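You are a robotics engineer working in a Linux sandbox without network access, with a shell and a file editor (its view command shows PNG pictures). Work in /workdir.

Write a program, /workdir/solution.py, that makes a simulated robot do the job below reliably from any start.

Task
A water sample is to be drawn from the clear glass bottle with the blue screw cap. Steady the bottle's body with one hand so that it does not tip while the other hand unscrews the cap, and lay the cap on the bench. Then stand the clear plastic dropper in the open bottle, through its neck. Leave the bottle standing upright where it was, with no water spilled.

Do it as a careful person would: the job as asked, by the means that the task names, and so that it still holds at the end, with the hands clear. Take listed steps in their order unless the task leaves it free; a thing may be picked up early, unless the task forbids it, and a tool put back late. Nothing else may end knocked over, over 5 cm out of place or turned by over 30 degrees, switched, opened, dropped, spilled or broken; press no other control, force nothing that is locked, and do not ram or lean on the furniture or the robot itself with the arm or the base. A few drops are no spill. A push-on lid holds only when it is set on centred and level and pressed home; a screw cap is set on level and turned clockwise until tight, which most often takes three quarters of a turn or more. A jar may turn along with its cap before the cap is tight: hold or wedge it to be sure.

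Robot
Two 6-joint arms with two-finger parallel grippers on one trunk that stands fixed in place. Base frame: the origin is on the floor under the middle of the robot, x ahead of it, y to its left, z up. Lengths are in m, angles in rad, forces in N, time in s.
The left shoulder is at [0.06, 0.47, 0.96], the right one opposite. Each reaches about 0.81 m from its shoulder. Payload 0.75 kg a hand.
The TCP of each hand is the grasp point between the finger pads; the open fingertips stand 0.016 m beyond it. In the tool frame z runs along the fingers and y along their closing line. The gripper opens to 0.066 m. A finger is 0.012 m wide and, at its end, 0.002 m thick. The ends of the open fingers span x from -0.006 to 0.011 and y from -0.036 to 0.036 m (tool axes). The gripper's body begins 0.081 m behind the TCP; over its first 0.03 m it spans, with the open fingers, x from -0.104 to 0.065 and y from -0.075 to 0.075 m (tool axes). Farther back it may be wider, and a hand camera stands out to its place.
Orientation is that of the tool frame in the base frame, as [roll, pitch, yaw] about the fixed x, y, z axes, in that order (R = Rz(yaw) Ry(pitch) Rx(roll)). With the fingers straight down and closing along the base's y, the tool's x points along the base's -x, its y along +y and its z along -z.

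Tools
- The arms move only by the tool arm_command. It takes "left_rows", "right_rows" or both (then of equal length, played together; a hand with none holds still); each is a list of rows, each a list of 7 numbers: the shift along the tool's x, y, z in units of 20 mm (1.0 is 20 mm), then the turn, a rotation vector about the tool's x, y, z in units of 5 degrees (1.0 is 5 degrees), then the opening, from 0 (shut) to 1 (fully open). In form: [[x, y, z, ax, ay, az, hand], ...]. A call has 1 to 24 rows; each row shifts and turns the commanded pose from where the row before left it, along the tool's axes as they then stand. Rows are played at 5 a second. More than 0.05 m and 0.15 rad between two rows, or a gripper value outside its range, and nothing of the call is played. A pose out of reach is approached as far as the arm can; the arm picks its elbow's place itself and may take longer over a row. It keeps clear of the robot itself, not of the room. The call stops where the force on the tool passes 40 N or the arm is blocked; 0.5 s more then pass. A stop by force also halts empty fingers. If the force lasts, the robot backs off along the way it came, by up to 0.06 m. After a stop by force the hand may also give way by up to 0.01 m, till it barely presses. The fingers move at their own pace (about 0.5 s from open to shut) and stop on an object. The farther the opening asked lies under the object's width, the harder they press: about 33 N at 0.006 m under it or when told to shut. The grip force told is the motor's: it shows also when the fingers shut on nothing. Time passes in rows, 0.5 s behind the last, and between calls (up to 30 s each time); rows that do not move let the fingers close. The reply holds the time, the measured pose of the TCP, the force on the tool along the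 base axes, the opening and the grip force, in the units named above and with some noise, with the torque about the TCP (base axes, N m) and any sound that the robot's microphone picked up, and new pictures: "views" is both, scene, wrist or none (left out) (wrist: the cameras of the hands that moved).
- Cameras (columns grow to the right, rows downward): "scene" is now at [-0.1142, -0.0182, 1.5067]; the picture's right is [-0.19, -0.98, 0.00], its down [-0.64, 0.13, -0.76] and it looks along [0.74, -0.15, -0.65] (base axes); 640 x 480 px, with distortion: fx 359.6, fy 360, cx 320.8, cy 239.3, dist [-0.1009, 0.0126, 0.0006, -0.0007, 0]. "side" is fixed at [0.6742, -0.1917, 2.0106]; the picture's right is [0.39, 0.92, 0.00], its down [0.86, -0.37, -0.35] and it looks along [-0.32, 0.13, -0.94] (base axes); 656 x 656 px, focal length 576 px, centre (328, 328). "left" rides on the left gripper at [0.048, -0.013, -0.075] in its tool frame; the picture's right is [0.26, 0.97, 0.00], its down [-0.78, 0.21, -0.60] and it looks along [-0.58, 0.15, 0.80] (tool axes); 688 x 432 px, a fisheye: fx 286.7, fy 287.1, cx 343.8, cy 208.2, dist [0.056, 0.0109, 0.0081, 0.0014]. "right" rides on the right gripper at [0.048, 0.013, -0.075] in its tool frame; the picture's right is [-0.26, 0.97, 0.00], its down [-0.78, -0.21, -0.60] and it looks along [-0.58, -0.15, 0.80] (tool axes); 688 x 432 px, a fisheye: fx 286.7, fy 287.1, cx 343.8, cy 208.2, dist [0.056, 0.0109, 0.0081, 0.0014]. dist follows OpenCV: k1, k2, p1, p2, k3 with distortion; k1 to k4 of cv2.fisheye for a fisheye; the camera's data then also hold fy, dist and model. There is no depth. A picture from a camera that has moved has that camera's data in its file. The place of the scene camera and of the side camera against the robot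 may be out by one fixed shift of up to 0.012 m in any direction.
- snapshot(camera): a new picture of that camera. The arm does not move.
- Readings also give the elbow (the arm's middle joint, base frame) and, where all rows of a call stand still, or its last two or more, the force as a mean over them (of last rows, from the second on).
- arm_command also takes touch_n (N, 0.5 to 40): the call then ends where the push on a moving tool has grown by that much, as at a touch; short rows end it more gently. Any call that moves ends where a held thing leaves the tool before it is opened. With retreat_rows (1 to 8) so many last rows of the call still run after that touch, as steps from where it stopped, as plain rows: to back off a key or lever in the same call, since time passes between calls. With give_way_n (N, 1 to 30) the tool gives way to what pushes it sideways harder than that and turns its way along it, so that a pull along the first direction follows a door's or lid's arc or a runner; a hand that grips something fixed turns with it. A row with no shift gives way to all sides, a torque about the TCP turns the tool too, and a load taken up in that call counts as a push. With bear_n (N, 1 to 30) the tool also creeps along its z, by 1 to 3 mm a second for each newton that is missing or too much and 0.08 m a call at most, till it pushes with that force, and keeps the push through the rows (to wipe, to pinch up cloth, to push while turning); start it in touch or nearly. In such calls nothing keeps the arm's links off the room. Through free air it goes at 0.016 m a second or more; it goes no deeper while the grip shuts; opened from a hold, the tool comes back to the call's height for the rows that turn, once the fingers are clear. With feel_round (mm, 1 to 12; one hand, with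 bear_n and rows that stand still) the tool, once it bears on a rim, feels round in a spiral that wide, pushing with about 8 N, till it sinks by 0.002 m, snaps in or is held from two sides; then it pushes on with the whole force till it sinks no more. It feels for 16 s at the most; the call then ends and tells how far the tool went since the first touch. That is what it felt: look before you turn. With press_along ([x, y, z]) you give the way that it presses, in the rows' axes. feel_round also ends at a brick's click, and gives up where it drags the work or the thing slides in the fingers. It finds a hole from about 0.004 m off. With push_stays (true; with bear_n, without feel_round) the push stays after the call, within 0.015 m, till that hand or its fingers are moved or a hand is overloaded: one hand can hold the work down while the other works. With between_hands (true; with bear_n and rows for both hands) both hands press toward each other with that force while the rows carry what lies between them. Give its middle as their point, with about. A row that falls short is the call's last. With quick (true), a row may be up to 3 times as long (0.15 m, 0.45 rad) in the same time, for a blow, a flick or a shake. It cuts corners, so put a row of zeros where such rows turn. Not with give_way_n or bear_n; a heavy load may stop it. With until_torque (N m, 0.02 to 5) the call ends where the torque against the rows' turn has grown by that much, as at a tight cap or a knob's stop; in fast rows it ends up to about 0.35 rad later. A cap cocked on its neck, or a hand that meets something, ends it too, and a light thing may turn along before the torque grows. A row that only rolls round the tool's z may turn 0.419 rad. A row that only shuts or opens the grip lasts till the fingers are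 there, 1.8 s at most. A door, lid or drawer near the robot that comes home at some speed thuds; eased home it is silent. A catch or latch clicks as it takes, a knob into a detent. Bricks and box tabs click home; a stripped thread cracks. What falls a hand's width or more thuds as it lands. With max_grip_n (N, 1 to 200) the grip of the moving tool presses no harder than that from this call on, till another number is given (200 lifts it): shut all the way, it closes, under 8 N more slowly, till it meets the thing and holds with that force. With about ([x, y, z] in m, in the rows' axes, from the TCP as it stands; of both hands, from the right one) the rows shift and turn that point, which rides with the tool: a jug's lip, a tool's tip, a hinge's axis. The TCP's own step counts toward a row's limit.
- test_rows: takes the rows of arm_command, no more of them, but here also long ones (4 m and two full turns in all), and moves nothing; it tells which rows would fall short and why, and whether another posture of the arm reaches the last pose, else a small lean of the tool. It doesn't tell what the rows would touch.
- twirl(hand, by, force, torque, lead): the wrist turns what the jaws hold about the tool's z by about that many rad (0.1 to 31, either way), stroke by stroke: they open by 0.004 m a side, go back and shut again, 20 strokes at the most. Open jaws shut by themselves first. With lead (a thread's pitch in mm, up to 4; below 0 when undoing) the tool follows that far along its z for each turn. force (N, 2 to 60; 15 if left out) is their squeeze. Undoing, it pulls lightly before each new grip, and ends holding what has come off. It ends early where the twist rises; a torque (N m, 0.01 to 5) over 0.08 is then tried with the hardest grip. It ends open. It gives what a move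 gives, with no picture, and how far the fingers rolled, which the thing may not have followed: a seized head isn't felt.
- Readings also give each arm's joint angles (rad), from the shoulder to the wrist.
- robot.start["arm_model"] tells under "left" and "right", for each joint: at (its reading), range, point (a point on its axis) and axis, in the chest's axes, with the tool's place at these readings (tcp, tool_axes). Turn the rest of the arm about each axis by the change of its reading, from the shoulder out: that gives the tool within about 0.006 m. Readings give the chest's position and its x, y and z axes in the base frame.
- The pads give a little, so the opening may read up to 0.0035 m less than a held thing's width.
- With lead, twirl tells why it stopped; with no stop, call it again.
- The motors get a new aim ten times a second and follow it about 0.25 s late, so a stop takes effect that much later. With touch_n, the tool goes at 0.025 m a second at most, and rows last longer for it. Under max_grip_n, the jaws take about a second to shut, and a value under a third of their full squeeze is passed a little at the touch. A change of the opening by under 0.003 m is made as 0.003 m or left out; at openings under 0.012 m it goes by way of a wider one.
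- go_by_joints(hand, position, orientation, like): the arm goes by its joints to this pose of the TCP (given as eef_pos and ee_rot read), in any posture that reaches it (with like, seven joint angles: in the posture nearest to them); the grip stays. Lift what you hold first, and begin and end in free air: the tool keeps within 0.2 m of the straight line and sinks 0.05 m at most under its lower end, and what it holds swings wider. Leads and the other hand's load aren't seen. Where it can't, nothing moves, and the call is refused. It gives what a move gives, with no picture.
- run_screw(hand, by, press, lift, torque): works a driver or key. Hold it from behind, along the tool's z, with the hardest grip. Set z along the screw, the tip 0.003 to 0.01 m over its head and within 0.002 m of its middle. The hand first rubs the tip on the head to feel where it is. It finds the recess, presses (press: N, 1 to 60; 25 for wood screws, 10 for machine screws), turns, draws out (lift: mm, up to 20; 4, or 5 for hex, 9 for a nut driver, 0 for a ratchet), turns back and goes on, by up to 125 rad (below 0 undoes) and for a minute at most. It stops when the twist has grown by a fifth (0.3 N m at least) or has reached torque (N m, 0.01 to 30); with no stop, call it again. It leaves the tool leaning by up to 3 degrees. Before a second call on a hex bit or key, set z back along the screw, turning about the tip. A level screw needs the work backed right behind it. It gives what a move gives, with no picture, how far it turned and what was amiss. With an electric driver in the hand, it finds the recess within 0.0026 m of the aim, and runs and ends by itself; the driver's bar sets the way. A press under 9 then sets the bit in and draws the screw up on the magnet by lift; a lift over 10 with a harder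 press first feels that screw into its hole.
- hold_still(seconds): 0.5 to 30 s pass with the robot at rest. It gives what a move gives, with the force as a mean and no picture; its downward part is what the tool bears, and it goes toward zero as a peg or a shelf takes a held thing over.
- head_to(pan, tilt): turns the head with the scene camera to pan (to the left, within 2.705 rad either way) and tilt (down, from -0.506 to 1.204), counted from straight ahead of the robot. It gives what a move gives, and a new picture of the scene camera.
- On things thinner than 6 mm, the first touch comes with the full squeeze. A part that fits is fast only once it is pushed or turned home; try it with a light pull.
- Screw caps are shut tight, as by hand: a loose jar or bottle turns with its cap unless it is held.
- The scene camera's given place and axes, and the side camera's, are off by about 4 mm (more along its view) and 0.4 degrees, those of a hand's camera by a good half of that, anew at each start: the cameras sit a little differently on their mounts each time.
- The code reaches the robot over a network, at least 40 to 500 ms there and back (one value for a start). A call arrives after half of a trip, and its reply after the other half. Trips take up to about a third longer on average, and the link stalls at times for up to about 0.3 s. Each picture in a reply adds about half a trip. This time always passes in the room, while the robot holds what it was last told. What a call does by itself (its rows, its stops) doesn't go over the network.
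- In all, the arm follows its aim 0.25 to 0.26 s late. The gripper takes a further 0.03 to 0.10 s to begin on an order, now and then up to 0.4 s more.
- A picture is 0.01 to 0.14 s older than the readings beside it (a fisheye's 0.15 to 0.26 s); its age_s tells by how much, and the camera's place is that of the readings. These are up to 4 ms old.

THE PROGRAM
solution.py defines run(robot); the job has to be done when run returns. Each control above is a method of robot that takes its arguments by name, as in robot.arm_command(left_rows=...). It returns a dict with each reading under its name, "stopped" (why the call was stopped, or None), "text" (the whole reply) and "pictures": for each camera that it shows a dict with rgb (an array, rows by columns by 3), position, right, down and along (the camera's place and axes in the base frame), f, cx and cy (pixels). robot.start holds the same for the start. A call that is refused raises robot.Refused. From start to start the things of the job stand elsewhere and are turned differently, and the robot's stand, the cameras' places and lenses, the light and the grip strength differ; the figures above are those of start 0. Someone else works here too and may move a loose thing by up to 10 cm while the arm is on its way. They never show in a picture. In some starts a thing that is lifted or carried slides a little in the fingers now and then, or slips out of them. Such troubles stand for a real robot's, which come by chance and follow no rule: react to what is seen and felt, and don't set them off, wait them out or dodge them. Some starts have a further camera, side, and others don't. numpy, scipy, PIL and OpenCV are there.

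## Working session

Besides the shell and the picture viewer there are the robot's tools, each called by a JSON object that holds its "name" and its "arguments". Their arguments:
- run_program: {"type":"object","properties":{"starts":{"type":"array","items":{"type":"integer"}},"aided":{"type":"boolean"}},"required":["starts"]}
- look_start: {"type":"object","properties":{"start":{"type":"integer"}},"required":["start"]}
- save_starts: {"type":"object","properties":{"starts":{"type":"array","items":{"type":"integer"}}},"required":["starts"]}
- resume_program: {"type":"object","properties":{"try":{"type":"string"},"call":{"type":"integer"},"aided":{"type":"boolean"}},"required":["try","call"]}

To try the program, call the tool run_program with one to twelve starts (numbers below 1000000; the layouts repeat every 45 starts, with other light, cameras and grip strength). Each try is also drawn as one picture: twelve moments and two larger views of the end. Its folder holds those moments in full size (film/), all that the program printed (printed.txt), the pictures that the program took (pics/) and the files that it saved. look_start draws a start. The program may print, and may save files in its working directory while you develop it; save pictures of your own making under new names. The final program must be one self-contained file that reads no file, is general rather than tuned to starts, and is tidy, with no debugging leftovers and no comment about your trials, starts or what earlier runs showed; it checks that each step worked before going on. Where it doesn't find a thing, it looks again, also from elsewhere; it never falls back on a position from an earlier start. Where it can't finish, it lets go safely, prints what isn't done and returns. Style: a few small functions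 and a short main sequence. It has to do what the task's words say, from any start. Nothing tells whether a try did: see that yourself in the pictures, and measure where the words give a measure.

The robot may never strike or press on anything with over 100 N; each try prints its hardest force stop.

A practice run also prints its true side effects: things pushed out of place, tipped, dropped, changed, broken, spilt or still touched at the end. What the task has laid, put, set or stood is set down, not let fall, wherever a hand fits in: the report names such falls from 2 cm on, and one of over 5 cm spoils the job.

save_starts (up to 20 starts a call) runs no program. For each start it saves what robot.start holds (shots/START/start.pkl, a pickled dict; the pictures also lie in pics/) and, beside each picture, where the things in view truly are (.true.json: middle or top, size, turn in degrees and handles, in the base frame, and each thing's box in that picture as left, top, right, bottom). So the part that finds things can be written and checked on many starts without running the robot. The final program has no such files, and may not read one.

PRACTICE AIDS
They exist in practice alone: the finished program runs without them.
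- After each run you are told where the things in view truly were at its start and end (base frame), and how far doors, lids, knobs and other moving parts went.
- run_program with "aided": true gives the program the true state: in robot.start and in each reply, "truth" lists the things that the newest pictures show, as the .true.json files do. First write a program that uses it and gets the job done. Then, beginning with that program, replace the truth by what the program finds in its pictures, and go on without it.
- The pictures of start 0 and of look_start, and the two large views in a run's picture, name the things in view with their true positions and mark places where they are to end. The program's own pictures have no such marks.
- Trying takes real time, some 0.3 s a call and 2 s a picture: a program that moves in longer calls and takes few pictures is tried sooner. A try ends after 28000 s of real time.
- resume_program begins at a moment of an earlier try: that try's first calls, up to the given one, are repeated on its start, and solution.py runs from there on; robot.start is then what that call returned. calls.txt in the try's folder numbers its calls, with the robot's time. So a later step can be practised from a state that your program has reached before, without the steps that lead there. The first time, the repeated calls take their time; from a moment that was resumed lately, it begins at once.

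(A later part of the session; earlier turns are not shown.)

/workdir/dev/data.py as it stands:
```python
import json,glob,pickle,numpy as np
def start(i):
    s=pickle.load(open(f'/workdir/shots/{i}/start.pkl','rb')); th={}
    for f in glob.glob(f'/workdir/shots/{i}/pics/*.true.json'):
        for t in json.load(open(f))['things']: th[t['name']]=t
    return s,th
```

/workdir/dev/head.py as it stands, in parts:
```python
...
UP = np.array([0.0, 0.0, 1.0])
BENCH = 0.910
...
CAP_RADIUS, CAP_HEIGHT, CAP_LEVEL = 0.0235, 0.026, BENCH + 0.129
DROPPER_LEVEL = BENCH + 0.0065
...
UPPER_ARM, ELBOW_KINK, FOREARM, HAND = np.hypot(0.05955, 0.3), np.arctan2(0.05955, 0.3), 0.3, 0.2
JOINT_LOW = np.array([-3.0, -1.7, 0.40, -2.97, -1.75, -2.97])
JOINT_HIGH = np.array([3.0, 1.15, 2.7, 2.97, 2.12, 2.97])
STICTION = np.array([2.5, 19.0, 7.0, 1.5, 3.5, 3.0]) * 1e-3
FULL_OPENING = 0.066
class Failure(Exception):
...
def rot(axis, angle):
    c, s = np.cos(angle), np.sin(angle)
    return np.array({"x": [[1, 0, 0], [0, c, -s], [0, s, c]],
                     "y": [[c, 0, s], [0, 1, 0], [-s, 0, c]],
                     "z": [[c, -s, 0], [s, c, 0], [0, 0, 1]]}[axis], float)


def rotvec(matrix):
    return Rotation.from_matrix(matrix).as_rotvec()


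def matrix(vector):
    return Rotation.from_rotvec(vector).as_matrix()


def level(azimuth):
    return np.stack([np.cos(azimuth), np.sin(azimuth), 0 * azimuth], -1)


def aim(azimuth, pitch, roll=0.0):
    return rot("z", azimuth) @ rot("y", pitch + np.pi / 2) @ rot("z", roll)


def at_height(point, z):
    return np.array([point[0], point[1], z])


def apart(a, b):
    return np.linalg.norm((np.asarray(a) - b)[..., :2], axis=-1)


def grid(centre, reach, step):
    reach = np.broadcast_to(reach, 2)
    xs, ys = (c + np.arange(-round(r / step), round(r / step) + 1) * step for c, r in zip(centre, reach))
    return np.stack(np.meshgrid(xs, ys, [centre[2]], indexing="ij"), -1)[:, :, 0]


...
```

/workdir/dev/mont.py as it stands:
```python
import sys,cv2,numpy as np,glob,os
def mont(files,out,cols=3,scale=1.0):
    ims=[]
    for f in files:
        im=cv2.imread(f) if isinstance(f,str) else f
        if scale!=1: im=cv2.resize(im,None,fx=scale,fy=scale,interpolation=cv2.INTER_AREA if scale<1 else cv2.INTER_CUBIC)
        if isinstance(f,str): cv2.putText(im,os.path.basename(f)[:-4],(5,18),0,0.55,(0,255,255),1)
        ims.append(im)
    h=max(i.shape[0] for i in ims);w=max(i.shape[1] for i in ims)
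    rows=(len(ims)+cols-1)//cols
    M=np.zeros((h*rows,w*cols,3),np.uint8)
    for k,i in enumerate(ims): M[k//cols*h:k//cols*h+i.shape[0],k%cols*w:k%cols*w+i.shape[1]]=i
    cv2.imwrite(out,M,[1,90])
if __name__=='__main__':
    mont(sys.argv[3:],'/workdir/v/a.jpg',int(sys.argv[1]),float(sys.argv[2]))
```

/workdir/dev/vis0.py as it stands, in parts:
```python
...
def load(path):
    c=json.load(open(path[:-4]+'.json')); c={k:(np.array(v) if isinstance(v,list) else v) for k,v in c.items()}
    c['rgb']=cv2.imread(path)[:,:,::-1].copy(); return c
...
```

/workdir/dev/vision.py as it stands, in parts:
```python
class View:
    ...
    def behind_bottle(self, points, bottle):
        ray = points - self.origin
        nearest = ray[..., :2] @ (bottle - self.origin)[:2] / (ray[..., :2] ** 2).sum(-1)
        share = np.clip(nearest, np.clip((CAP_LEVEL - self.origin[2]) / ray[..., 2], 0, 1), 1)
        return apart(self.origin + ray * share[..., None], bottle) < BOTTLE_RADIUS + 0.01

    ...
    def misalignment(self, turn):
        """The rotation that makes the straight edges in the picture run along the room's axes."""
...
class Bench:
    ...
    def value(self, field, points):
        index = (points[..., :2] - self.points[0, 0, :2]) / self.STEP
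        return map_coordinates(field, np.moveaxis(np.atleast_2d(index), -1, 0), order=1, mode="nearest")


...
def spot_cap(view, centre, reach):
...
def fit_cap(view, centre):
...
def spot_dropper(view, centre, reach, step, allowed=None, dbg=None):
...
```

```bash
cd /workdir/dev; cat > motion.py <<'E'
class Rig:
    def __init__(self, robot):
        self.robot, self.state = robot, dict(robot.start)

    def call(self, tool, **arguments):
        reply = getattr(self.robot, tool)(**arguments)
        self.state.update(reply)
        return reply

    def snapshot(self, camera):
        return View(self.call("snapshot", camera=camera)["pictures"][camera])


class Arm:
    def __init__(self, rig, name):
        self.rig, self.name = rig, name
        self.side = 1 if name == "left" else -1
        self.signs = np.array([-self.side, 1, 1, -self.side, 1, -self.side])
        self.shoulder = np.array(rig.state["chest position"]) + rig.state["arm_model"][name]["point"][1]
        self.twist, self.shift = np.eye(3), np.zeros(3)
        self.bias, self.slack = np.zeros(6), np.zeros(6)
        self.command, self.opening = self.read_pose(), 1.0

    def reading(self, key):
        return self.rig.state[f"{self.name}_{key}"]

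    def read_pose(self):
        return np.array(self.reading("eef_pos")), Rotation.from_euler("xyz", self.reading("ee_rot")).as_matrix()

    def pose(self):
        p, R = self.read_pose()
        return p + self.shift, self.twist @ R

    def joints(self):
        return self.refine(np.delete(self.reading("joint angles"), 2) * self.signs, *self.read_pose())

    def bearing(self, point):
        return np.arctan2(*(point - self.shoulder)[1::-1])

    def look(self):
        view = self.rig.snapshot(self.name)
        twist = view.misalignment(self.twist)
        if np.linalg.norm(rotvec(twist)) < 0.16:
            self.twist = twist
        p = self.read_pose()[0]
        view.origin, view.axes = p + self.shift + self.twist @ (view.origin - p), view.axes @ self.twist.T
        return view

    def forward(self, q):
        R = rot("z", q[0]) @ rot("y", q[1])
        p = self.shoulder + R @ [0.05955, 0, 0.3]
        R = R @ rot("y", q[2] - np.pi / 2)
        p = p + R[:, 0] * FOREARM
        R = R @ rot("x", q[3]) @ rot("y", q[4]) @ rot("x", q[5])
        return p + R[:, 0] * HAND, R @ rot("y", np.pi / 2)

    def refine(self, q, p, R):
        """Joints next to q for a pose next to its own; damped, so it stays calm with a straight wrist."""
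        def miss(q):
            p1, R1 = self.forward(q)
            return np.r_[p - p1, 0.2 * rotvec(R @ R1.T)]
        for _ in range(2):
            e = miss(q)
            J = np.stack([(e - miss(q + 1e-5 * d)) / 1e-5 for d in np.eye(6)], 1)
            q = q + np.linalg.solve(J.T @ J + 1e-4 * np.eye(6), J.T @ e)
        return q

    def inverse(self, p, R):
        p, R = p - self.shift, self.twist.T @ R
        w = p - HAND * R[:, 2] - self.shoulder
        d = np.linalg.norm(w)
        if not 0.1 < d < UPPER_ARM + FOREARM:
            return []
        lift = np.arccos((UPPER_ARM ** 2 + d * d - FOREARM ** 2) / (2 * UPPER_ARM * d))
        bend = np.arccos((UPPER_ARM ** 2 + FOREARM ** 2 - d * d) / (2 * UPPER_ARM * FOREARM))
        q = [np.arctan2(w[1], w[0]), np.arccos(w[2] / d) - lift - ELBOW_KINK, np.pi - bend + ELBOW_KINK]
        M = (rot("z", q[0]) @ rot("y", q[1] + q[2] - np.pi / 2)).T @ R @ rot("y", -np.pi / 2)
        both = [np.array([*q, np.arctan2(s * M[1, 0], -s * M[2, 0]), s * np.arccos(np.clip(M[0, 0], -1, 1)),
                          np.arctan2(s * M[0, 1], s * M[0, 2])]) for s in (1, -1)]
        return [q for q in both if np.all(q > JOINT_LOW) and np.all(q < JOINT_HIGH)]

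    def line(self, p, R, step):
        q = self.joints()
        p0, R0 = self.forward(q)
        p, turn = p - self.shift, rotvec(R0.T @ self.twist.T @ R)
        n = int(max(np.linalg.norm(p - p0) / step, np.linalg.norm(turn) / (6 * step))) + 1
        path = []
        for s in np.arange(1, n + 1) / n:
            q = np.clip(self.refine(q, p0 + s * (p - p0), R0 @ matrix(s * turn)), JOINT_LOW - 0.05, JOINT_HIGH + 0.05)
            path.append(q)
        return path

    def rows_to(self, q):
        (p0, R0), (p, R) = self.command, self.forward(q)
        turn = rotvec(R0.T @ R)
        n = int(max(np.linalg.norm(p - p0) / 0.045, np.linalg.norm(turn) / 0.14)) + 1
        self.command = p, R
        return [[*map(float, (R0 @ matrix(turn * i / n)).T @ (p - p0) / n / 0.02),
                 *map(float, np.degrees(turn) / n / 5), self.opening] for i in range(n)]

    def rest(self, count):
        return [[0.0] * 6 + [self.opening]] * count

    def play(self, rows, **options):
        for i in range(0, len(rows), 24):
            if self.rig.call("arm_command", **{self.name + "_rows": rows[i:i + 24]}, **options)["stopped"]:
                self.command, self.slack = self.read_pose(), np.clip(-self.bias / STICTION, -1, 1)
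                return False
        return True

    def settle(self, start, learn):
        """Splits the gap between command and joints into their steady sag and their friction."""
        now = self.joints()
        offset = self.refine(now, *self.command) - now
        if learn:
            slid = (np.abs(now - start) > 0.004) & (np.abs(self.slack) > 0.99)
            held = np.clip(self.bias, offset - STICTION, offset + STICTION)
            self.bias = np.where(slid, offset - STICTION * self.slack, held)
        self.slack = np.clip((offset - self.bias) / STICTION, -1, 1)

    def follow(self, path, learn=True):
        start = last = self.joints()
        rows = []
        for q in path:
            moving = np.abs(q - last) > 6e-4
            slack = np.where(moving, np.sign(q - last), self.slack)
            if not rows and np.max(np.abs(slack - self.slack) * STICTION) > 0.008:
                rows += self.rows_to(last + self.bias + STICTION * slack)
            self.slack, last = slack, np.where(moving, q, last)
            rows += self.rows_to(q + self.bias + STICTION * slack)
        done = self.play(rows + self.rest(1))
        if done:
            self.settle(start, learn)
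        return done

    def move(self, p, R, step=0.015, tries=1, learn=True):
        for _ in range(tries):
            if not any(self.follow(self.line(p, R, step), learn) for _ in range(2)):
                raise Failure(f"the {self.name} arm is blocked")
            reached, turned = self.pose()
            if np.linalg.norm(reached - p) < 0.0018 and np.linalg.norm(rotvec(turned @ R.T)) < 0.015:
                break

    def roll(self, angle):
        count = int(abs(angle) / 0.25) + 1
        self.command = self.command[0], self.command[1] @ rot("z", angle)
        return self.play([[0.0] * 5 + [float(np.degrees(angle) / count / 5), self.opening]] * count)

    def grip(self, width):
        self.opening = float(np.clip(width / FULL_OPENING, 0, 1))
        self.play(self.rest(3))
        return self.reading("width")


E
cat > job1.py <<'E'
HOLD_LEVEL, HOLD_PITCH, HOLD_DEPTH = BENCH + 0.073, 0.36, 0.027
CAP_GRIP = 0.007


def off_segment(points, a, b):
    share = ((points - a) * (b - a))[..., :2].sum(-1) / (apart(a, b) ** 2 + 1e-9)
    return apart(points, a + np.clip(share, 0, 1)[..., None] * (b - a))


def dropper_points(dropper):
    return dropper[0] + np.linspace(-0.0775, 0.0775, 9)[:, None] * level(dropper[1])


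def plan_spot(arms, bench, bottle, dropper):
    options = []
    for twister, holder in (arms, arms[::-1]):
        for spot in np.vstack([bottle, grid([0.42, 0, CAP_LEVEL], [0.1, 0.26], 0.01).reshape(-1, 3)]):
            if not (0.43 < apart(spot, twister.shoulder) < 0.478 and apart(spot, holder.shoulder) < 0.76):
                continue
            room = bench.value(bench.room, np.linspace(bottle, spot, 20))
            wanted = np.linspace(min(room[0], 0.065), 0.065, 20)
            crowding = np.max(wanted - room).clip(0) + (0.07 - off_segment(dropper_points(dropper), bottle, spot).min()).clip(0)
            carrier = holder if apart(bottle, holder.shoulder) < 0.77 else twister
            if apart(bottle, carrier.shoulder) < 0.79:
                cost = apart(bottle, spot) + 20 * crowding + 0.15 * (carrier is twister) + apart(spot, holder.shoulder) / 2
                options.append((cost, spot, carrier, holder, twister))
    if not options:
        raise Failure("there is no place where both hands can work on the bottle")
    return min(options, key=lambda option: option[0])[1:]


def sight_cap(arm, guess, reach):
    view = arm.look()
    cap = spot_cap(view, guess, reach)
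    cap = None if cap is None else fit_cap(view, cap)
    if cap is None or abs(cap[2] - guess[2]) > 0.03:
        raise Failure("the cap is not in sight")
    arm.shift[2] += guess[2] - cap[2]
    return at_height(cap, guess[2])


def hold_pose(arm, bottle, back=HOLD_DEPTH, z=HOLD_LEVEL):
    azimuth = arm.bearing(bottle)
    return at_height(bottle - back * level(azimuth), z), aim(azimuth, HOLD_PITCH)


def held_bottle(arm):
    p, R = arm.pose()
    return at_height(p + HOLD_DEPTH * R[:, 2] / np.linalg.norm(R[:2, 2]), CAP_LEVEL)


def grasp_bottle(arm, bottle):
    arm.move(*hold_pose(arm, bottle, 0.17, 1.12), step=0.025)
    bottle = sight_cap(arm, bottle, 0.12)
    for back, z in ((0.12, 1.07), (0.09, 1.05)):
        arm.move(*hold_pose(arm, bottle, back, z), tries=2)
        bottle = sight_cap(arm, bottle, 0.02)
    arm.move(*hold_pose(arm, bottle, 0.06), tries=4)
    arm.move(*hold_pose(arm, bottle, HOLD_DEPTH - 0.009), step=0.004, learn=False)
    if arm.grip(0) < 0.058:
        raise Failure("the bottle is not in the hand")
    return bottle


def slide_bottle(arm, goal):
    for _ in range(2):
        if apart(held_bottle(arm), goal) > 0.005:
            arm.move(*hold_pose(arm, goal), step=0.006, learn=False)


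def release_bottle(arm):
    arm.grip(FULL_OPENING)
    bottle = held_bottle(arm)
    arm.move(*hold_pose(arm, bottle, 0.065), step=0.006)
    arm.move(*hold_pose(arm, bottle, 0.11, 1.13))


def park(arm):
    arm.move(arm.shoulder + [0.24, 0, 0.2], aim(0, np.pi / 2), step=0.025)


E
cat > dev_tail.py <<'E'
import pickle
np.set_printoptions(precision=3, suppress=True, linewidth=220)
LOG=[]; TRUE={}
_call=Rig.call
def call(self,tool,**k):
    r=_call(self,tool,**k); LOG.append((tool,k,{a:b for a,b in r.items() if a!='pictures'}))
    for t in r.get('truth',[]) or []: TRUE[t['name']]=t
    if r.get('stopped'): print(f'[{len(LOG)}] STOP',tool,r['stopped'][:90])
    if 'sound' in r.get('text','') : print(f'[{len(LOG)}] SOUND',[l for l in r['text'].split('\n') if 'sound' in l])
    return r
Rig.call=call
def note(a,tag='',p=None,R=None):
    p1,R1=a.pose(); e='' if p is None else 'err %s %s'%(np.round((p1-p)*1e3,1),np.round(np.degrees(rotvec(R1@R.T)),1))
    print(f"[{len(LOG)}] {a.name[0]} {tag}",p1,e,'w',a.reading('width'),'F',np.round(a.reading('contact_force')).astype(int),'b',np.round(a.bias*1e3).astype(int))
_move=Arm.move
def move(self,p,R,*a,**k):
    _move(self,p,R,*a,**k); note(self,'mv',p,R)
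Arm.move=move
_sight=sight_cap
def sight_cap(arm,guess,reach):
    c=_sight(arm,guess,reach); print(f'[{len(LOG)}]   cap',c,'d',np.round((c-guess)*1e3,1),'shift %.1f'%(arm.shift[2]*1e3),'twist',np.round(np.degrees(rotvec(arm.twist)),1)); return c
def truth(rig,cam='scene',names=('lab bottle','cap')):
    r=rig.call('snapshot',camera=cam); t={x['name']:x for x in r.get('truth',[])}
    print(f'[{len(LOG)}]    TRUE',*[f"{n} {t[n]['centre']} yaw {t[n].get('yaw')} tilt {t[n].get('tilt')};" for n in names if n in t])
_run=run
def run(robot):
    try: _run(robot)
    finally: pickle.dump(LOG,open('log.pkl','wb'))
E
cat > e4.py <<'E'
def run(robot):
    rig=Rig(robot); arms=[Arm(rig,'left'),Arm(rig,'right')]
    v=rig.snapshot('scene'); B=spot_cap(v,np.array([0.52,0,CAP_LEVEL]),[0.24,0.36]); b=Bench(v,B)
    r=spot_dropper(v,[0.43,0,DROPPER_LEVEL],[0.17,0.34],0.002,lambda p:(b.value(b.beyond,p)<0.05)&~v.behind_bottle(p,B))
    spot,K,H,T=plan_spot(arms,b,B,(np.array([r[2],r[3],DROPPER_LEVEL]),r[1])); print(spot,K.name,H.name,T.name); truth(rig)
    home=grasp_bottle(K,B); note(K,'held'); truth(rig)
    slide_bottle(K,(spot+home)/2); truth(rig); slide_bottle(K,spot); truth(rig)
    if K is not H:
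        release_bottle(K); park(K); grasp_bottle(H,spot); truth(rig)
    B=held_bottle(H); az=T.bearing(B); u=level(az); mid=-1.2*T.side
    T.move(at_height(B-0.08*u,1.13),aim(az,np.pi/2),0.025); B=sight_cap(T,B,0.05)
    T.move(at_height(B,1.085),aim(az,np.pi/2),tries=2); B=sight_cap(T,B,0.02)
    for k in (2,1):
        T.move(at_height(B,1.08),aim(az,np.pi/2,mid*k),0.025,tries=2); B=sight_cap(T,B,0.02)
    T.move(at_height(B,1.046),aim(az,np.pi/2,mid+1.05),0.01,tries=3); truth(rig)
    for i in range(7):
        print('grip',T.grip(0)); T.roll(-2.1); note(T,'stroke'); note(H); print(T.reading('wrist_torque')); truth(rig); rig.snapshot(H.name)
        p,R=T.pose(); h=H.pose()[0]
        T.move(p+0.012*UP,R,0.004,learn=False); print('rise',(T.pose()[0]-p)*1e3,(H.pose()[0]-h)*1e3); truth(rig)
        if T.pose()[0][2]-p[2]>0.009 and i>0: break
        T.move(p,R,0.004,learn=False)
        T.grip(0.066); T.roll(2.1)
    rig.snapshot(H.name); rig.snapshot(T.name)
E
cat head.py vision.py motion.py job1.py e4.py dev_tail.py > ../solution.py; python3 -c "import ast;ast.parse(open('../solution.py').read())"
cat > t9.py <<'E'
exec(''.join(open(f).read() for f in 'head.py vision.py motion.py job1.py'.split()))
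from data import *
class Rb: pass
for i in range(45):
    s,th=start(i); rb=Rb(); rb.start=s; rig=Rig(rb); arms=[Arm(rig,'left'),Arm(rig,'right')]
    v=View(s['pictures']['scene']); d=th['dropper']; B=spot_cap(v,np.array([0.52,0,CAP_LEVEL]),[0.24,0.36]); b=Bench(v,B)
    D=(np.array(d['centre']),np.radians(d['yaw']))
    spot,K,H,T=plan_spot(arms,b,B,D)
    print(i,np.round(B[:2],2),np.round(spot[:2],2),'K',K.name[0],'H',H.name[0],'DK %.2f DH %.2f len %.2f'%(apart(B,K.shoulder),apart(spot,H.shoulder),apart(B,spot)),'room %.3f drop %.3f'%(b.value(b.room,np.linspace(B,spot,20)).min(),off_segment(dropper_points(D),B,spot).min()))
E
python3 t9.py
```

```text
0 [ 0.57 -0.1 ] [ 0.43 -0.19] K l H l DK 0.76 DH 0.76 len 0.16 room 0.082 drop 0.055
1 [0.52 0.04] [0.36 0.1 ] K r H r DK 0.68 DH 0.64 len 0.17 room 0.080 drop 0.186
2 [ 0.58 -0.13] [ 0.43 -0.17] K r H l DK 0.63 DH 0.74 len 0.16 room 0.138 drop 0.120
3 [ 0.45 -0.07] [ 0.36 -0.1 ] K l H l DK 0.66 DH 0.64 len 0.09 room 0.088 drop 0.109
4 [0.48 0.11] [0.4  0.14] K r H r DK 0.72 DH 0.70 len 0.08 room 0.124 drop 0.098
5 [ 0.6  -0.11] [ 0.42 -0.16] K r H l DK 0.65 DH 0.73 len 0.19 room 0.096 drop 0.170
6 [ 0.51 -0.04] [0.38 0.12] K r H r DK 0.62 DH 0.67 len 0.21 room 0.096 drop 0.078
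7 [0.4 0. ] [0.34 0.09] K r H r DK 0.58 DH 0.63 len 0.11 room 0.068 drop 0.112
8 [0.53 0.08] [ 0.4  -0.14] K l H l DK 0.61 DH 0.70 len 0.26 room 0.068 drop 0.122
9 [ 0.6  -0.12] [0.36 0.1 ] K r H r DK 0.64 DH 0.64 len 0.33 room 0.076 drop 0.105
10 [ 0.45 -0.03] [ 0.39 -0.13] K l H l DK 0.63 DH 0.68 len 0.11 room 0.074 drop 0.107
11 [ 0.59 -0.1 ] [ 0.41 -0.15] K r H l DK 0.64 DH 0.71 len 0.18 room 0.090 drop 0.195
12 [ 0.5  -0.22] [ 0.43 -0.19] K r H l DK 0.50 DH 0.76 len 0.07 room 0.112 drop 0.112
13 [0.52 0.04] [ 0.36 -0.1 ] K l H l DK 0.64 DH 0.64 len 0.21 room 0.076 drop 0.135
14 [ 0.42 -0.12] [ 0.39 -0.13] K l H l DK 0.69 DH 0.68 len 0.04 room 0.098 drop 0.111
15 [ 0.44 -0.05] [ 0.35 -0.09] K l H l DK 0.64 DH 0.63 len 0.10 room 0.074 drop 0.091
16 [ 0.58 -0.06] [ 0.4  -0.14] K l H l DK 0.74 DH 0.70 len 0.20 room 0.072 drop 0.116
17 [ 0.56 -0.14] [ 0.43 -0.19] K r H l DK 0.60 DH 0.76 len 0.14 room 0.082 drop 0.067
18 [0.63 0.04] [0.39 0.13] K r H r DK 0.76 DH 0.68 len 0.26 room 0.066 drop 0.092
19 [ 0.51 -0.09] [ 0.39 -0.13] K l H l DK 0.72 DH 0.68 len 0.13 room 0.118 drop 0.171
20 [0.6  0.13] [0.44 0.18] K l H r DK 0.64 DH 0.75 len 0.17 room 0.107 drop 0.113
21 [ 0.58 -0.12] [0.38 0.13] K r H r DK 0.63 DH 0.68 len 0.32 room 0.007 drop 0.069
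22 [0.56 0.08] [ 0.34 -0.09] K l H l DK 0.63 DH 0.63 len 0.28 room 0.072 drop 0.111
23 [0.42 0.02] [0.36 0.1 ] K r H r DK 0.61 DH 0.64 len 0.10 room 0.076 drop 0.114
24 [0.5  0.08] [0.37 0.11] K r H r DK 0.70 DH 0.66 len 0.14 room 0.078 drop 0.116
25 [ 0.49 -0.1 ] [ 0.37 -0.11] K l H l DK 0.71 DH 0.66 len 0.12 room 0.070 drop 0.233
26 [ 0.62 -0.14] [ 0.43 -0.17] K r H l DK 0.64 DH 0.74 len 0.19 room 0.104 drop 0.134
27 [0.57 0.16] [ 0.35 -0.09] K l H l DK 0.60 DH 0.63 len 0.33 room 0.074 drop 0.080
28 [ 0.64 -0.22] [ 0.43 -0.17] K r H l DK 0.63 DH 0.74 len 0.22 room 0.094 drop 0.085
29 [ 0.44 -0.2 ] [ 0.43 -0.19] K r H l DK 0.46 DH 0.76 len 0.02 room 0.072 drop 0.146
30 [ 0.52 -0.01] [ 0.37 -0.11] K l H l DK 0.66 DH 0.66 len 0.18 room 0.078 drop 0.072
31 [ 0.6 -0.1] [0.42 0.16] K r H r DK 0.65 DH 0.73 len 0.31 room 0.088 drop 0.070
32 [ 0.61 -0.07] [ 0.43 -0.17] K l H l DK 0.77 DH 0.74 len 0.21 room 0.086 drop 0.083
33 [0.46 0.08] [0.38 0.12] K r H r DK 0.69 DH 0.67 len 0.09 room 0.102 drop 0.080
34 [ 0.6  -0.16] [0.36 0.1 ] K r H r DK 0.62 DH 0.64 len 0.35 room 0.076 drop 0.076
35 [ 0.5  -0.07] [0.38 0.12] K r H r DK 0.60 DH 0.67 len 0.23 room 0.108 drop 0.072
36 [0.68 0.24] [0.44 0.18] K l H r DK 0.66 DH 0.75 len 0.24 room 0.104 drop 0.074
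37 [ 0.5  -0.04] [0.35 0.09] K r H r DK 0.62 DH 0.63 len 0.20 room 0.066 drop 0.111
38 [0.64 0.15] [0.44 0.18] K l H r DK 0.66 DH 0.75 len 0.20 room 0.083 drop 0.104
39 [0.6  0.12] [0.43 0.17] K l H r DK 0.64 DH 0.74 len 0.17 room 0.110 drop 0.073
40 [ 0.56 -0.11] [ 0.41 -0.15] K l H l DK 0.76 DH 0.71 len 0.15 room 0.118 drop 0.116
41 [ 0.62 -0.11] [0.39 0.13] K r H r DK 0.66 DH 0.68 len 0.33 room 0.066 drop 0.071
42 [ 0.54 -0.02] [0.35 0.09] K r H r DK 0.66 DH 0.63 len 0.22 room 0.066 drop 0.130
43 [ 0.58 -0.08] [ 0.4  -0.14] K l H l DK 0.76 DH 0.70 len 0.19 room 0.120 drop 0.090
44 [0.59 0.12] [ 0.42 -0.16] K l H l DK 0.64 DH 0.73 len 0.32 room 0.072 drop 0.064
```

{"name": "run_program", "arguments": {"starts": [1,2], "aided": true}}

```text
start 1: the program ran to its end; ended at 97 s after 68 calls; force stops 0; side effects: lab bottle was pushed out of place; lab bottle is still touched; lab bottle/cap is still touched; picture: runs/007_start1/film.png
truly, at the start (base frame, m): lab bottle middle [0.506, 0.038, 0.978], turned 149.0 degrees; dropper middle [0.416, -0.122, 0.917], turned 160.0 degrees; bench scale tare button middle [0.534, 0.495, 0.929], slid to -0.0 (shut 0.0, open 0.002); sampling spoon middle [0.586, 0.374, 0.914], turned 5.0 degrees; bench scale middle [0.62, 0.55, 0.919], turned -90.0 degrees; nail brush middle [0.58, 0.28, 0.927], turned 0.0 degrees; soil core middle [0.562, 0.742, 0.939], turned -91.0 degrees
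truly, at the end (base frame, m): lab bottle middle [0.353, 0.105, 0.987], turned 155.0 degrees; dropper middle [0.416, -0.122, 0.917], turned 160.0 degrees; cap middle [0.352, 0.107, 1.066], turned -88.0 degrees; sponge middle [0.57, 0.18, 0.926]; nail brush middle [0.58, 0.28, 0.927], turned 0.0 degrees; rubber stamp middle [0.73, 0.03, 0.948], turned -80.0 degrees; sampling spoon middle [0.586, 0.374, 0.914], turned 5.0 degrees; ink pad middle [0.69, -0.17, 0.916], turned -96.0 degrees
truly, parts that move: bench scale tare button slides from 0 (shut) to 2 (open) mm: -0 at the start, -0 to -0 on the way, -0 at the end
 F [ 1  2 -3] b [ -1 -19  -5 -36  -9  47]
[0.49, 0.26, -0.09]
[36]    TRUE lab bottle [0.353, 0.103, 0.979] yaw 157.0 tilt 1; cap [0.354, 0.103, 1.041] yaw -87.0 tilt 1;
[38] l mv [0.356 0.106 1.055] err [ 0.3  0.2 -5.4] [0.2 0.1 0. ] w 0.0445 F [-15  21 -17] b [  2 -22  -4 -11   2   4]
rise [0.3 0.2 6.6] [0.5 0.2 2. ]
[39]    TRUE lab bottle [0.353, 0.103, 0.985] yaw 157.0 tilt 1; cap [0.354, 0.104, 1.047] yaw -87.0 tilt 1;
[40] l mv [0.354 0.107 1.054] err [-0.9  1.4  5.1] [-0.6 -0.7 -0. ] w 0.0445 F [ 16 -16  11] b [  2 -22  -4 -11   2   4]
grip 0.0445
[44] l stroke [0.354 0.108 1.056]  w 0.0445 F [ 6 -4  2] b [  2 -22  -4 -11   2   4]
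[44] r  [0.345 0.077 0.985]  w 0.0637 F [0 1 0] b [ -1 -19  -5 -36  -9  47]
[0.08, 0.12, -0.09]
[45]    TRUE lab bottle [0.353, 0.103, 0.983] yaw 156.0 tilt 1; cap [0.353, 0.105, 1.046] yaw 33.0 tilt 1;
[47] l mv [0.354 0.108 1.062] err [ 0.   0.  -6.1] [0.5 0.6 0.3] w 0.0445 F [-15  22 -19] b [  2 -22  -4 -11   2   4]
rise [0.  0.  5.9] [-0.3  0.8  5.7]
[48]    TRUE lab bottle [0.352, 0.104, 0.989] yaw 156.0 tilt 1; cap [0.353, 0.105, 1.052] yaw 33.0 tilt 1;
[49] l mv [0.353 0.108 1.059] err [-0.9  0.8  3.7] [-0.3 -0.4 -0.1] w 0.0445 F [ 14 -15   7] b [  2 -22  -4 -11   2   4]
grip 0.0445
[53] l stroke [0.354 0.109 1.058]  w 0.0445 F [ 7 -9  0] b [  2 -22  -4 -11   2   4]
[53] r  [0.345 0.076 0.988]  w 0.0632 F [-1  0 -2] b [ -1 -19  -5 -36  -9  47]
[0.08, -0.02, -0.02]
[54]    TRUE lab bottle [0.353, 0.104, 0.985] yaw 156.0 tilt 2; cap [0.352, 0.105, 1.05] yaw 152.0 tilt 2;
[56] l mv [0.354 0.109 1.062] err [-0.1  0.3 -7.8] [ 0.5  0.2 -0.1] w 0.0445 F [-14  19 -18] b [  2 -22  -4 -11   2   4]
rise [-0.1  0.3  4.2] [-0.1  1.1  3.5]
[57]    TRUE lab bottle [0.353, 0.105, 0.989] yaw 155.0 tilt 1; cap [0.352, 0.106, 1.054] yaw 152.0 tilt 1;
[58] l mv [0.353 0.11  1.061] err [-0.4  1.1  3.1] [-0.1 -0.1 -0.1] w 0.0445 F [ 14 -18  10] b [  2 -22  -4 -11   2   4]
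grip 0.0445
[62] l stroke [0.353 0.111 1.059]  w 0.0445 F [ 13 -14   5] b [  2 -22  -4 -11   2   4]
[62] r  [0.345 0.077 0.99 ]  w 0.0631 F [-1 -1 -2] b [ -1 -19  -5 -36  -9  47]
[0.28, 0.31, -0.02]
[63]    TRUE lab bottle [0.352, 0.105, 0.987] yaw 155.0 tilt 3; cap [0.352, 0.108, 1.053] yaw -88.0 tilt 2;
[65] l mv [0.353 0.11  1.073] err [-0.1 -0.1  1.3] [-0.4 -0.1  0.2] w 0.0445 F [-14  16 -11] b [  2 -22  -4 -11   2   4]
rise [-0.1 -0.1 13.3] [ 0.1  0.  -0.1]
[66]    TRUE lab bottle [0.353, 0.105, 0.987] yaw 155.0 tilt 3; cap [0.352, 0.107, 1.066] yaw -88.0 tilt 3;

start 2: the program crashed; ended at 60 s after 36 calls; force stops 0; side effects: lab bottle was pushed out of place; picture: runs/007_start2/film.png
truly, at the start (base frame, m): lab bottle middle [0.569, -0.119, 0.978], turned 94.0 degrees; dropper middle [0.499, -0.015, 0.917], turned 24.0 degrees; bench scale tare button middle [0.534, 0.395, 0.929], slid to -0.0 (shut 0.0, open 0.002); soil core middle [0.562, 0.642, 0.939], turned -91.0 degrees; bench scale middle [0.62, 0.45, 0.919], turned -90.0 degrees; soil core middle [0.562, 0.72, 0.939], turned -98.0 degrees; soil core middle [0.638, 0.642, 0.939], turned -70.0 degrees; sampling spoon middle [0.586, 0.274, 0.914], turned 5.0 degrees
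truly, at the end (base frame, m): lab bottle middle [0.463, -0.222, 0.978], turned 67.0 degrees; dropper middle [0.499, -0.015, 0.917], turned 24.0 degrees; cap middle [0.463, -0.222, 1.039], turned 67.0 degrees; ink pad middle [0.69, -0.27, 0.916], turned -96.0 degrees; sponge middle [0.57, 0.08, 0.926]; rubber stamp middle [0.73, -0.07, 0.948], turned -80.0 degrees; nail brush middle [0.58, 0.18, 0.927], turned 0.0 degrees
truly, parts that move: bench scale tare button slides from 0 (shut) to 2 (open) mm: -0 at the start, -0 to -0 on the way, -0 at the end
.547 -0.115  0.984]  w 0.0652 F [-12 -11   2] b [  2 -14  -3  12  -7  -2]
[15]    TRUE lab bottle [0.574, -0.115, 0.978] yaw 94.0 tilt 1; cap [0.574, -0.115, 1.039] yaw 94.0 tilt 1;
[16] r mv [ 0.474 -0.154  0.984] err [-0.2 -0.3  1.3] [ 0.2 -0.1 -0.3] w 0.0652 F [16 10 -4] b [  2 -14  -3  12  -7  -2]
[17]    TRUE lab bottle [0.501, -0.154, 0.978] yaw 95.0 tilt 1; cap [0.501, -0.154, 1.039] yaw 95.0 tilt 1;
[18] r mv [ 0.41  -0.188  0.984] err [ 1.2 -1.   1.4] [ 0.2  0.1 -0.4] w 0.0652 F [14 10 -6] b [  2 -14  -3  12  -7  -2]
[19]    TRUE lab bottle [0.436, -0.187, 0.978] yaw 96.0 tilt 1; cap [0.436, -0.187, 1.039] yaw 96.0 tilt 1;
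[21] r mv [ 0.38  -0.213  0.989] err [ 0.6 -1.7  5.8] [ 0.5 -0.6 -0.4] w 0.066 F [12  8 -4] b [ 4  2 -3  2 -8  5]
[22] r mv [ 0.343 -0.237  1.129] err [-1.8  3.  -1.2] [-0.2 -0.4 -0. ] w 0.066 F [  2   3 -11] b [-14   0  -8  80   5 -70]
[23] r mv [ 0.301 -0.458  1.158] err [ 1.2 12.3 -1.6] [4.4 0.  4.7] w 0.066 F [-10   2 -12] b [ -2  -6 -11   0   7  -1]
[24] l mv [ 0.345 -0.022  1.107] err [ -0.1   0.6 -12.9] [1.7 0.2 0.2] w 0.066 F [-6 13 -2] b [  2 -10 -13 -53  -5  43]
[25]   cap [ 0.433 -0.198  1.039] d [  3.2 -28.2   0. ] shift -7.7 twist [1.  1.2 0.2]
[27] l mv [ 0.374 -0.093  1.07 ] err [-0.3  0.8  0.5] [-0.1 -0.2  0.2] w 0.066 F [  8 -19  -1] b [  3 -19  -6 -66  -2  52]
[28]   cap [ 0.437 -0.203  1.039] d [ 3.7 -5.2  0. ] shift -5.7 twist [1.1 1.2 0.3]
[29] l mv [ 0.394 -0.126  1.05 ] err [ 0.7 -1.  -0.1] [ 0.1 -0.   0.1] w 0.066 F [-9 17 -4] b [  3 -24   2 -61  -7  46]
[30]   cap [ 0.434 -0.201  1.039] d [-2.7  2.4  0. ] shift -5.8 twist [ 1.4  1.7 -0.2]
[34] l mv [ 0.404 -0.148  0.982] err [-1.   0.1 -1. ] [ 0.2  0.1 -0.5] w 0.066 F [-2  0 -6] b [ -1 -26  -3  -3  -4 -10]
[35] l mv [ 0.424 -0.186  0.985] err [-1.5 -0.6  2.5] [-0.2  0.  -0.2] w 0.066 F [-11  24   0] b [ -1 -26  -3  -3  -4 -10]
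Traceback (most recent call last):
  File "solution.py", line 531, in run
    try: _run(robot)
         ~~~~^^^^^^^
  File "solution.py", line 490, in run
    release_bottle(K); park(K); grasp_bottle(H,spot); truth(rig)
                                ~~~~~~~~~~~~^^^^^^^^
  File "solution.py", line 461, in grasp_bottle
    raise Failure("the bottle is not in the hand")
<run_path>.Failure: the bottle is not in the hand
```

```bash
cd /workdir; head -32 runs/007_start1/printed.txt | cut -c1-200; echo; head -14 runs/007_start2/printed.txt | cut -c1-200; ls runs/007_start1/pics runs/007_start2/pics | grep png | tr '\n' ' '; python3 -c "
import pickle
L=pickle.load(open('runs/007_start2/log.pkl','rb'))
for l in L[-3:]: print(l[2]['text'][:700])"
```

```text
[0.36  0.1   1.039] right right left
[2]    TRUE lab bottle [0.506, 0.038, 0.978] yaw 149.0 tilt 0;
[3] r mv [ 0.405 -0.085  1.108] err [  1.8   1.5 -11.6] [-1.5  0.4 -0.2] w 0.066 F [ -8 -11  -3] b [ -1 -19  -2  47  -4 -36]
[4]   cap [0.515 0.037 1.039] d [-1.4 -2.6  0. ] shift 5.6 twist [ 3.7  1.3 -0.8]
[5] r mv [ 0.435 -0.052  1.071] err [0.2 0.1 0.6] [0.1 0.3 0.1] w 0.066 F [-10 -11  -1] b [ -2 -19   1   6  -9   0]
[6]   cap [0.516 0.04  1.039] d [1.  2.9 0. ] shift 5.9 twist [ 3.8  1.5 -0.6]
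[8] r mv [ 0.458 -0.026  1.051] err [2.  0.6 1.1] [ 0.2 -0.2  0.7] w 0.066 F [-6 -6  2] b [  0 -19   3   7  -3   3]
[9]   cap [0.514 0.037 1.039] d [-1.6 -2.8  0. ] shift 5.3 twist [ 3.7  1.5 -0.5]
[12] r mv [ 0.474 -0.007  0.983] err [0.1 0.2 0. ] [-0.5 -0.1  0. ] w 0.066 F [-11 -11   1] b [ -1 -19  -5 -36  -9  47]
[13] r mv [0.503 0.025 0.985] err [1.3 1.2 2.1] [ 0.5 -0.3 -0.2] w 0.066 F [-15 -11   1] b [ -1 -19  -5 -36  -9  47]
[14] r held [0.504 0.026 0.985]  w 0.0651 F [-12  -8   2] b [ -1 -19  -5 -36  -9  47]
[15]    TRUE lab bottle [0.515, 0.045, 0.978] yaw 140.0 tilt 1; cap [0.516, 0.045, 1.039] yaw 140.0 tilt 1;
[16] r mv [0.427 0.045 0.984] err [ 5.6 -1.2  1.2] [-0.1 -0.5 -0.2] w 0.0651 F [14 16 -4] b [ -1 -19  -5 -36  -9  47]
[17] r mv [0.427 0.046 0.984] err [ 5.1 -1.   1.2] [-0.1 -0.5 -0.2] w 0.0651 F [12 13 -3] b [ -1 -19  -5 -36  -9  47]
[18]    TRUE lab bottle [0.436, 0.068, 0.978] yaw 146.0 tilt 0; cap [0.436, 0.068, 1.039] yaw 146.0 tilt 0;
[19] r mv [0.352 0.077 0.984] err [4.5 0.6 1.2] [ 0.2 -0.3 -0.5] w 0.065 F [10 12 -6] b [ -1 -19  -5 -36  -9  47]
[20]    TRUE lab bottle [0.358, 0.1, 0.978] yaw 153.0 tilt 1; cap [0.359, 0.1, 1.039] yaw 153.0 tilt 1;
[21] l mv [0.316 0.16  1.122] err [ 1.7 -2.5 -8. ] [1.2 0.2 0.1] w 0.066 F [-11  14 -12] b [  6 -18  -3 -11   2   4]
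[22]   cap [0.36  0.105 1.039] d [-4.3  4.2  0. ] shift -0.5 twist [-0.  -1.1  2. ]
[23] l mv [0.361 0.105 1.086] err [1.1 0.5 1.1] [ 0.   0.1 -0.1] w 0.066 F [-16  20 -14] b [  3 -23  10 -10  -7   1]
[24]   cap [0.358 0.106 1.039] d [-2.6  1.4  0. ] shift -4.3 twist [-0.5 -0.9  1.7]
[27] l mv [0.359 0.106 1.08 ] err [1.4 0.1 0.4] [-0.2 -0.1 -0.2] w 0.066 F [-16  17 -12] b [  6 -20   0 -14   1   2]
[28]   cap [0.357 0.101 1.039] d [-0.9 -5.   0. ] shift -3.8 twist [-0.6 -1.3  1.8]
[29] l mv [0.357 0.101 1.08 ] err [-0.   0.3 -0.2] [-0.1  0.1 -0.1] w 0.066 F [-15  19 -14] b [  4 -18  -4 -11   3   0]
[30]   cap [0.354 0.104 1.039] d [-2.5  2.9  0. ] shift -3.8 twist [-0.2 -1.5  1.8]
[32] l mv [0.355 0.104 1.047] err [0.2 0.4 0.7] [-0.1  0.2 -0. ] w 0.066 F [ 0  0 -9] b [  2 -22  -4 -11   2   4]
[33]    TRUE lab bottle [0.353, 0.101, 0.978] yaw 154.0 tilt 1; cap [0.354, 0.1, 1.039] yaw 154.0 tilt 1;
grip 0.0445
[35] l stroke [0.355 0.105 1.049]  w 0.0445 F [ 8 -7 -1] b [  2 -22  -4 -11   2   4]
[35] r  [0.346 0.077 0.985]  w 0.0644 F [ 1  2 -3] b [ -1 -19  -5 -36  -9  47]
[0.49, 0.26, -0.09]
[36]    TRUE lab bottle [0.353, 0.103, 0.979] yaw 157.0 tilt 1; cap [0.354, 0.103, 1.041] yaw -87.0 tilt 1;

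[ 0.43  -0.17   1.039] right left right
[2]    TRUE lab bottle [0.569, -0.119, 0.978] yaw 94.0 tilt 0;
[3] r mv [ 0.442 -0.22   1.113] err [-0.   0.5 -6.8] [-1.2  0.6 -0.1] w 0.066 F [2 0 8] b [ -4  -8  -2  53 -11 -45]
[4]   cap [ 0.567 -0.106  1.039] d [-16.8  21.8   0. ] shift 0.7 twist [ 1.5  0.7 -1.1]
[6] r mv [ 0.47  -0.176  1.071] err [0.2 0.6 1. ] [-0.3 -0.1 -0.4] w 0.066 F [ 3  4 -6] b [  0 -17   1 -33  -6  39]
[7]   cap [ 0.568 -0.105  1.039] d [1.  1.6 0. ] shift 1.4 twist [ 1.   0.8 -1.7]
[9] r mv [ 0.495 -0.158  1.053] err [-0.5 -0.8  2.8] [ 0.  -0.3 -0.3] w 0.066 F [ 7  4 -8] b [ -1 -12  -3 -42  -4  48]
[10]   cap [ 0.562 -0.105  1.039] d [-5.9 -0.3  0. ] shift 0.9 twist [ 0.4  0.5 -1.6]
[12] r mv [ 0.514 -0.14   0.984] err [0.7 0.6 1.2] [ 0.3 -0.1  0.2] w 0.066 F [ 1 -1 -8] b [  2 -14  -3  12  -7  -2]
[13] r mv [ 0.547 -0.115  0.984] err [-0.9  0.5  1.1] [ 0.2 -0.  -0.1] w 0.066 F [-16 -11   2] b [  2 -14  -3  12  -7  -2]
[14] r held [ 0.547 -0.115  0.984]  w 0.0652 F [-12 -11   2] b [  2 -14  -3  12  -7  -2]
[15]    TRUE lab bottle [0.574, -0.115, 0.978] yaw 94.0 tilt 1; cap [0.574, -0.115, 1.039] yaw 94.0 tilt 1;
[16] r mv [ 0.474 -0.154  0.984] err [-0.2 -0.3  1.3] [ 0.2 -0.1 -0.3] w 0.0652 F [16 10 -4] b [  2 -14  -3  12  -7  -2]
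[17]    TRUE lab bottle [0.501, -0.154, 0.978] yaw 95.0 tilt 1; cap [0.501, -0.154, 1.039] yaw 95.0 tilt 1;
000_left.png 000_right.png 000_scene.png 000_side.png 001_scene.png 002_scene.png 004_right.png 007_right.png 010_right.png 018_scene.png 022_scene.png 024_scene.png 026_left.png 029_left.png 034_left.png 037_left.png 041_scene.png 044_scene.png 045_right.png 047_scene.png 054_scene.png 055_right.png 057_scene.png 064_scene.png 065_right.png 067_scene.png 074_scene.png 075_right.png 077_scene.png 078_right.png 079_left.png 000_left.png 000_right.png 000_scene.png 000_side.png 001_scene.png 002_scene.png 004_right.png 008_right.png 011_right.png 018_scene.png 020_scene.png 022_scene.png 030_left.png 033_left.png 036_left.png time: 55.4
left_eef_pos: [0.4039, -0.1485, 0.9878]
left_ee_rot: [3.098, 1.243, 2.034]
left_contact_force: [-1.7, 0.1, -5.7]
left_wrist_torque: [0.15, 0.14, 0.01]
left_width: 0.066
left_finger_force: 0.1
left_joint angles: [1.065, 0.688, 0.0, 1.23, 0.077, -0.019, -0.093]
left_elbow: [0.1751, 0.2631, 1.1541]
right_eef_pos: [0.3018, -0.4586, 1.1584]
right_ee_rot: [3.073, 0.01, -3.033]
right_contact_force: [-3.1, 0.5, -1.2]
right_wrist_torque: [0.08, -0.06, -0.05]
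right_width: 0.066
right_finger_force: 0.1
right_joint angles: [-0.01, -0.339, 0.0, 1.587, 0.073, 1.89, -0.096]
right_elbow: [0.017, -0.47, 1.263]
left joints allow a turn about the tool's z of: [3.491, -3.84]
chest position: [0.0, -0.
time: 58.6
left_eef_pos: [0.4239, -0.1859, 0.9913]
left_ee_rot: [3.105, 1.25, 2.045]
left_contact_force: [-11.3, 24.3, -0.3]
left_wrist_torque: [-0.29, -0.23, -0.01]
left_width: 0.066
left_finger_force: 0.0
left_joint angles: [1.066, 0.859, 0.0, 0.902, -0.077, 0.131, 0.066]
left_elbow: [0.188, 0.2369, 1.111]
right_eef_pos: [0.3019, -0.4586, 1.1584]
right_ee_rot: [3.073, 0.01, -3.033]
right_contact_force: [-3.9, 1.2, -1.3]
right_wrist_torque: [0.07, -0.11, -0.01]
right_width: 0.066
right_finger_force: 0.1
right_joint angles: [-0.01, -0.337, 0.0, 1.587, 0.073, 1.89, -0.096]
right_elbow: [0.017, -0.47, 1.263]
left joints allow a turn about the tool's z of: [3.142, -2.967]
chest position: [0.0, 
time: 60.3
left_eef_pos: [0.4246, -0.1862, 0.9897]
left_ee_rot: [3.096, 1.25, 2.042]
left_contact_force: [-1.4, 7.3, 1.2]
left_mean force: [-3.34, 8.27, 2.01]
left_wrist_torque: [-0.3, -0.1, -0.02]
left_width: 0.0
left_finger_force: 23.6
left_joint angles: [1.068, 0.862, 0.0, 0.901, -0.12, 0.129, 0.108]
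left_elbow: [0.1888, 0.236, 1.11]
right_eef_pos: [0.3019, -0.4587, 1.1584]
right_ee_rot: [3.073, 0.01, -3.033]
right_contact_force: [-2.0, 0.2, -1.2]
right_mean force: [-2.55, 0.46, -1.65]
right_wrist_torque: [0.04, -0.07, -0.01]
right_width: 0.066
right_finger_force: 0.0
right_joint angles: [-0.01, -0.337, 0.0, 1.587, 0.073, 1.89, -0.096]
right_elbow: [0.017, -0.47, 1.263]
left joints allow 
```

View /workdir/runs/007_start2/film.png

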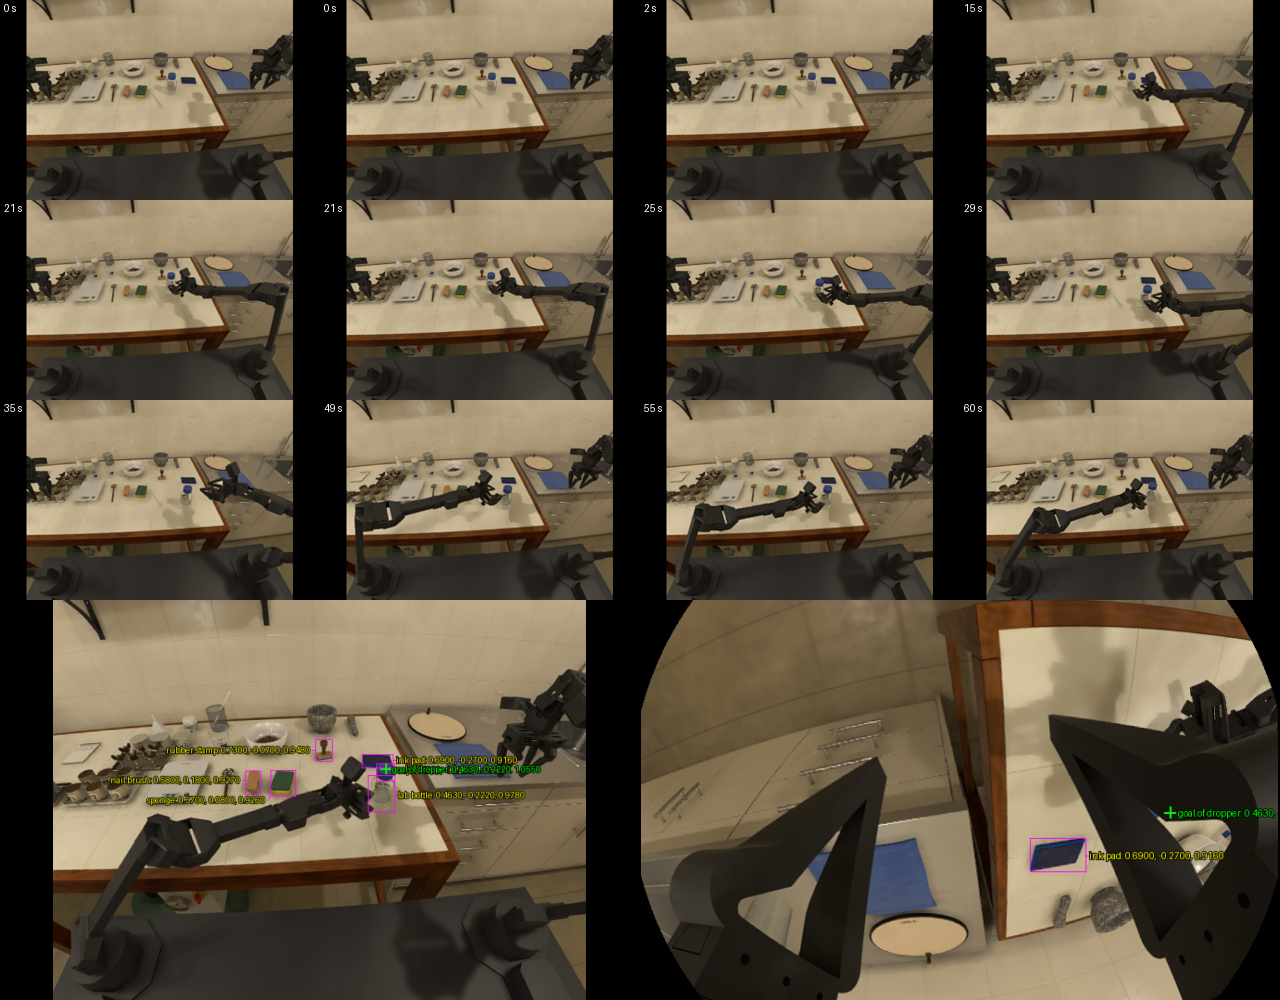

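```bash
cd /workdir/dev; python3 mont.py 3 0.9 ../runs/007_start2/pics/{030_left,033_left,036_left,011_right}.png ../runs/007_start1/pics/{010_right,045_right,078_right,079_left,037_left}.png
```

```text
(no output)
```

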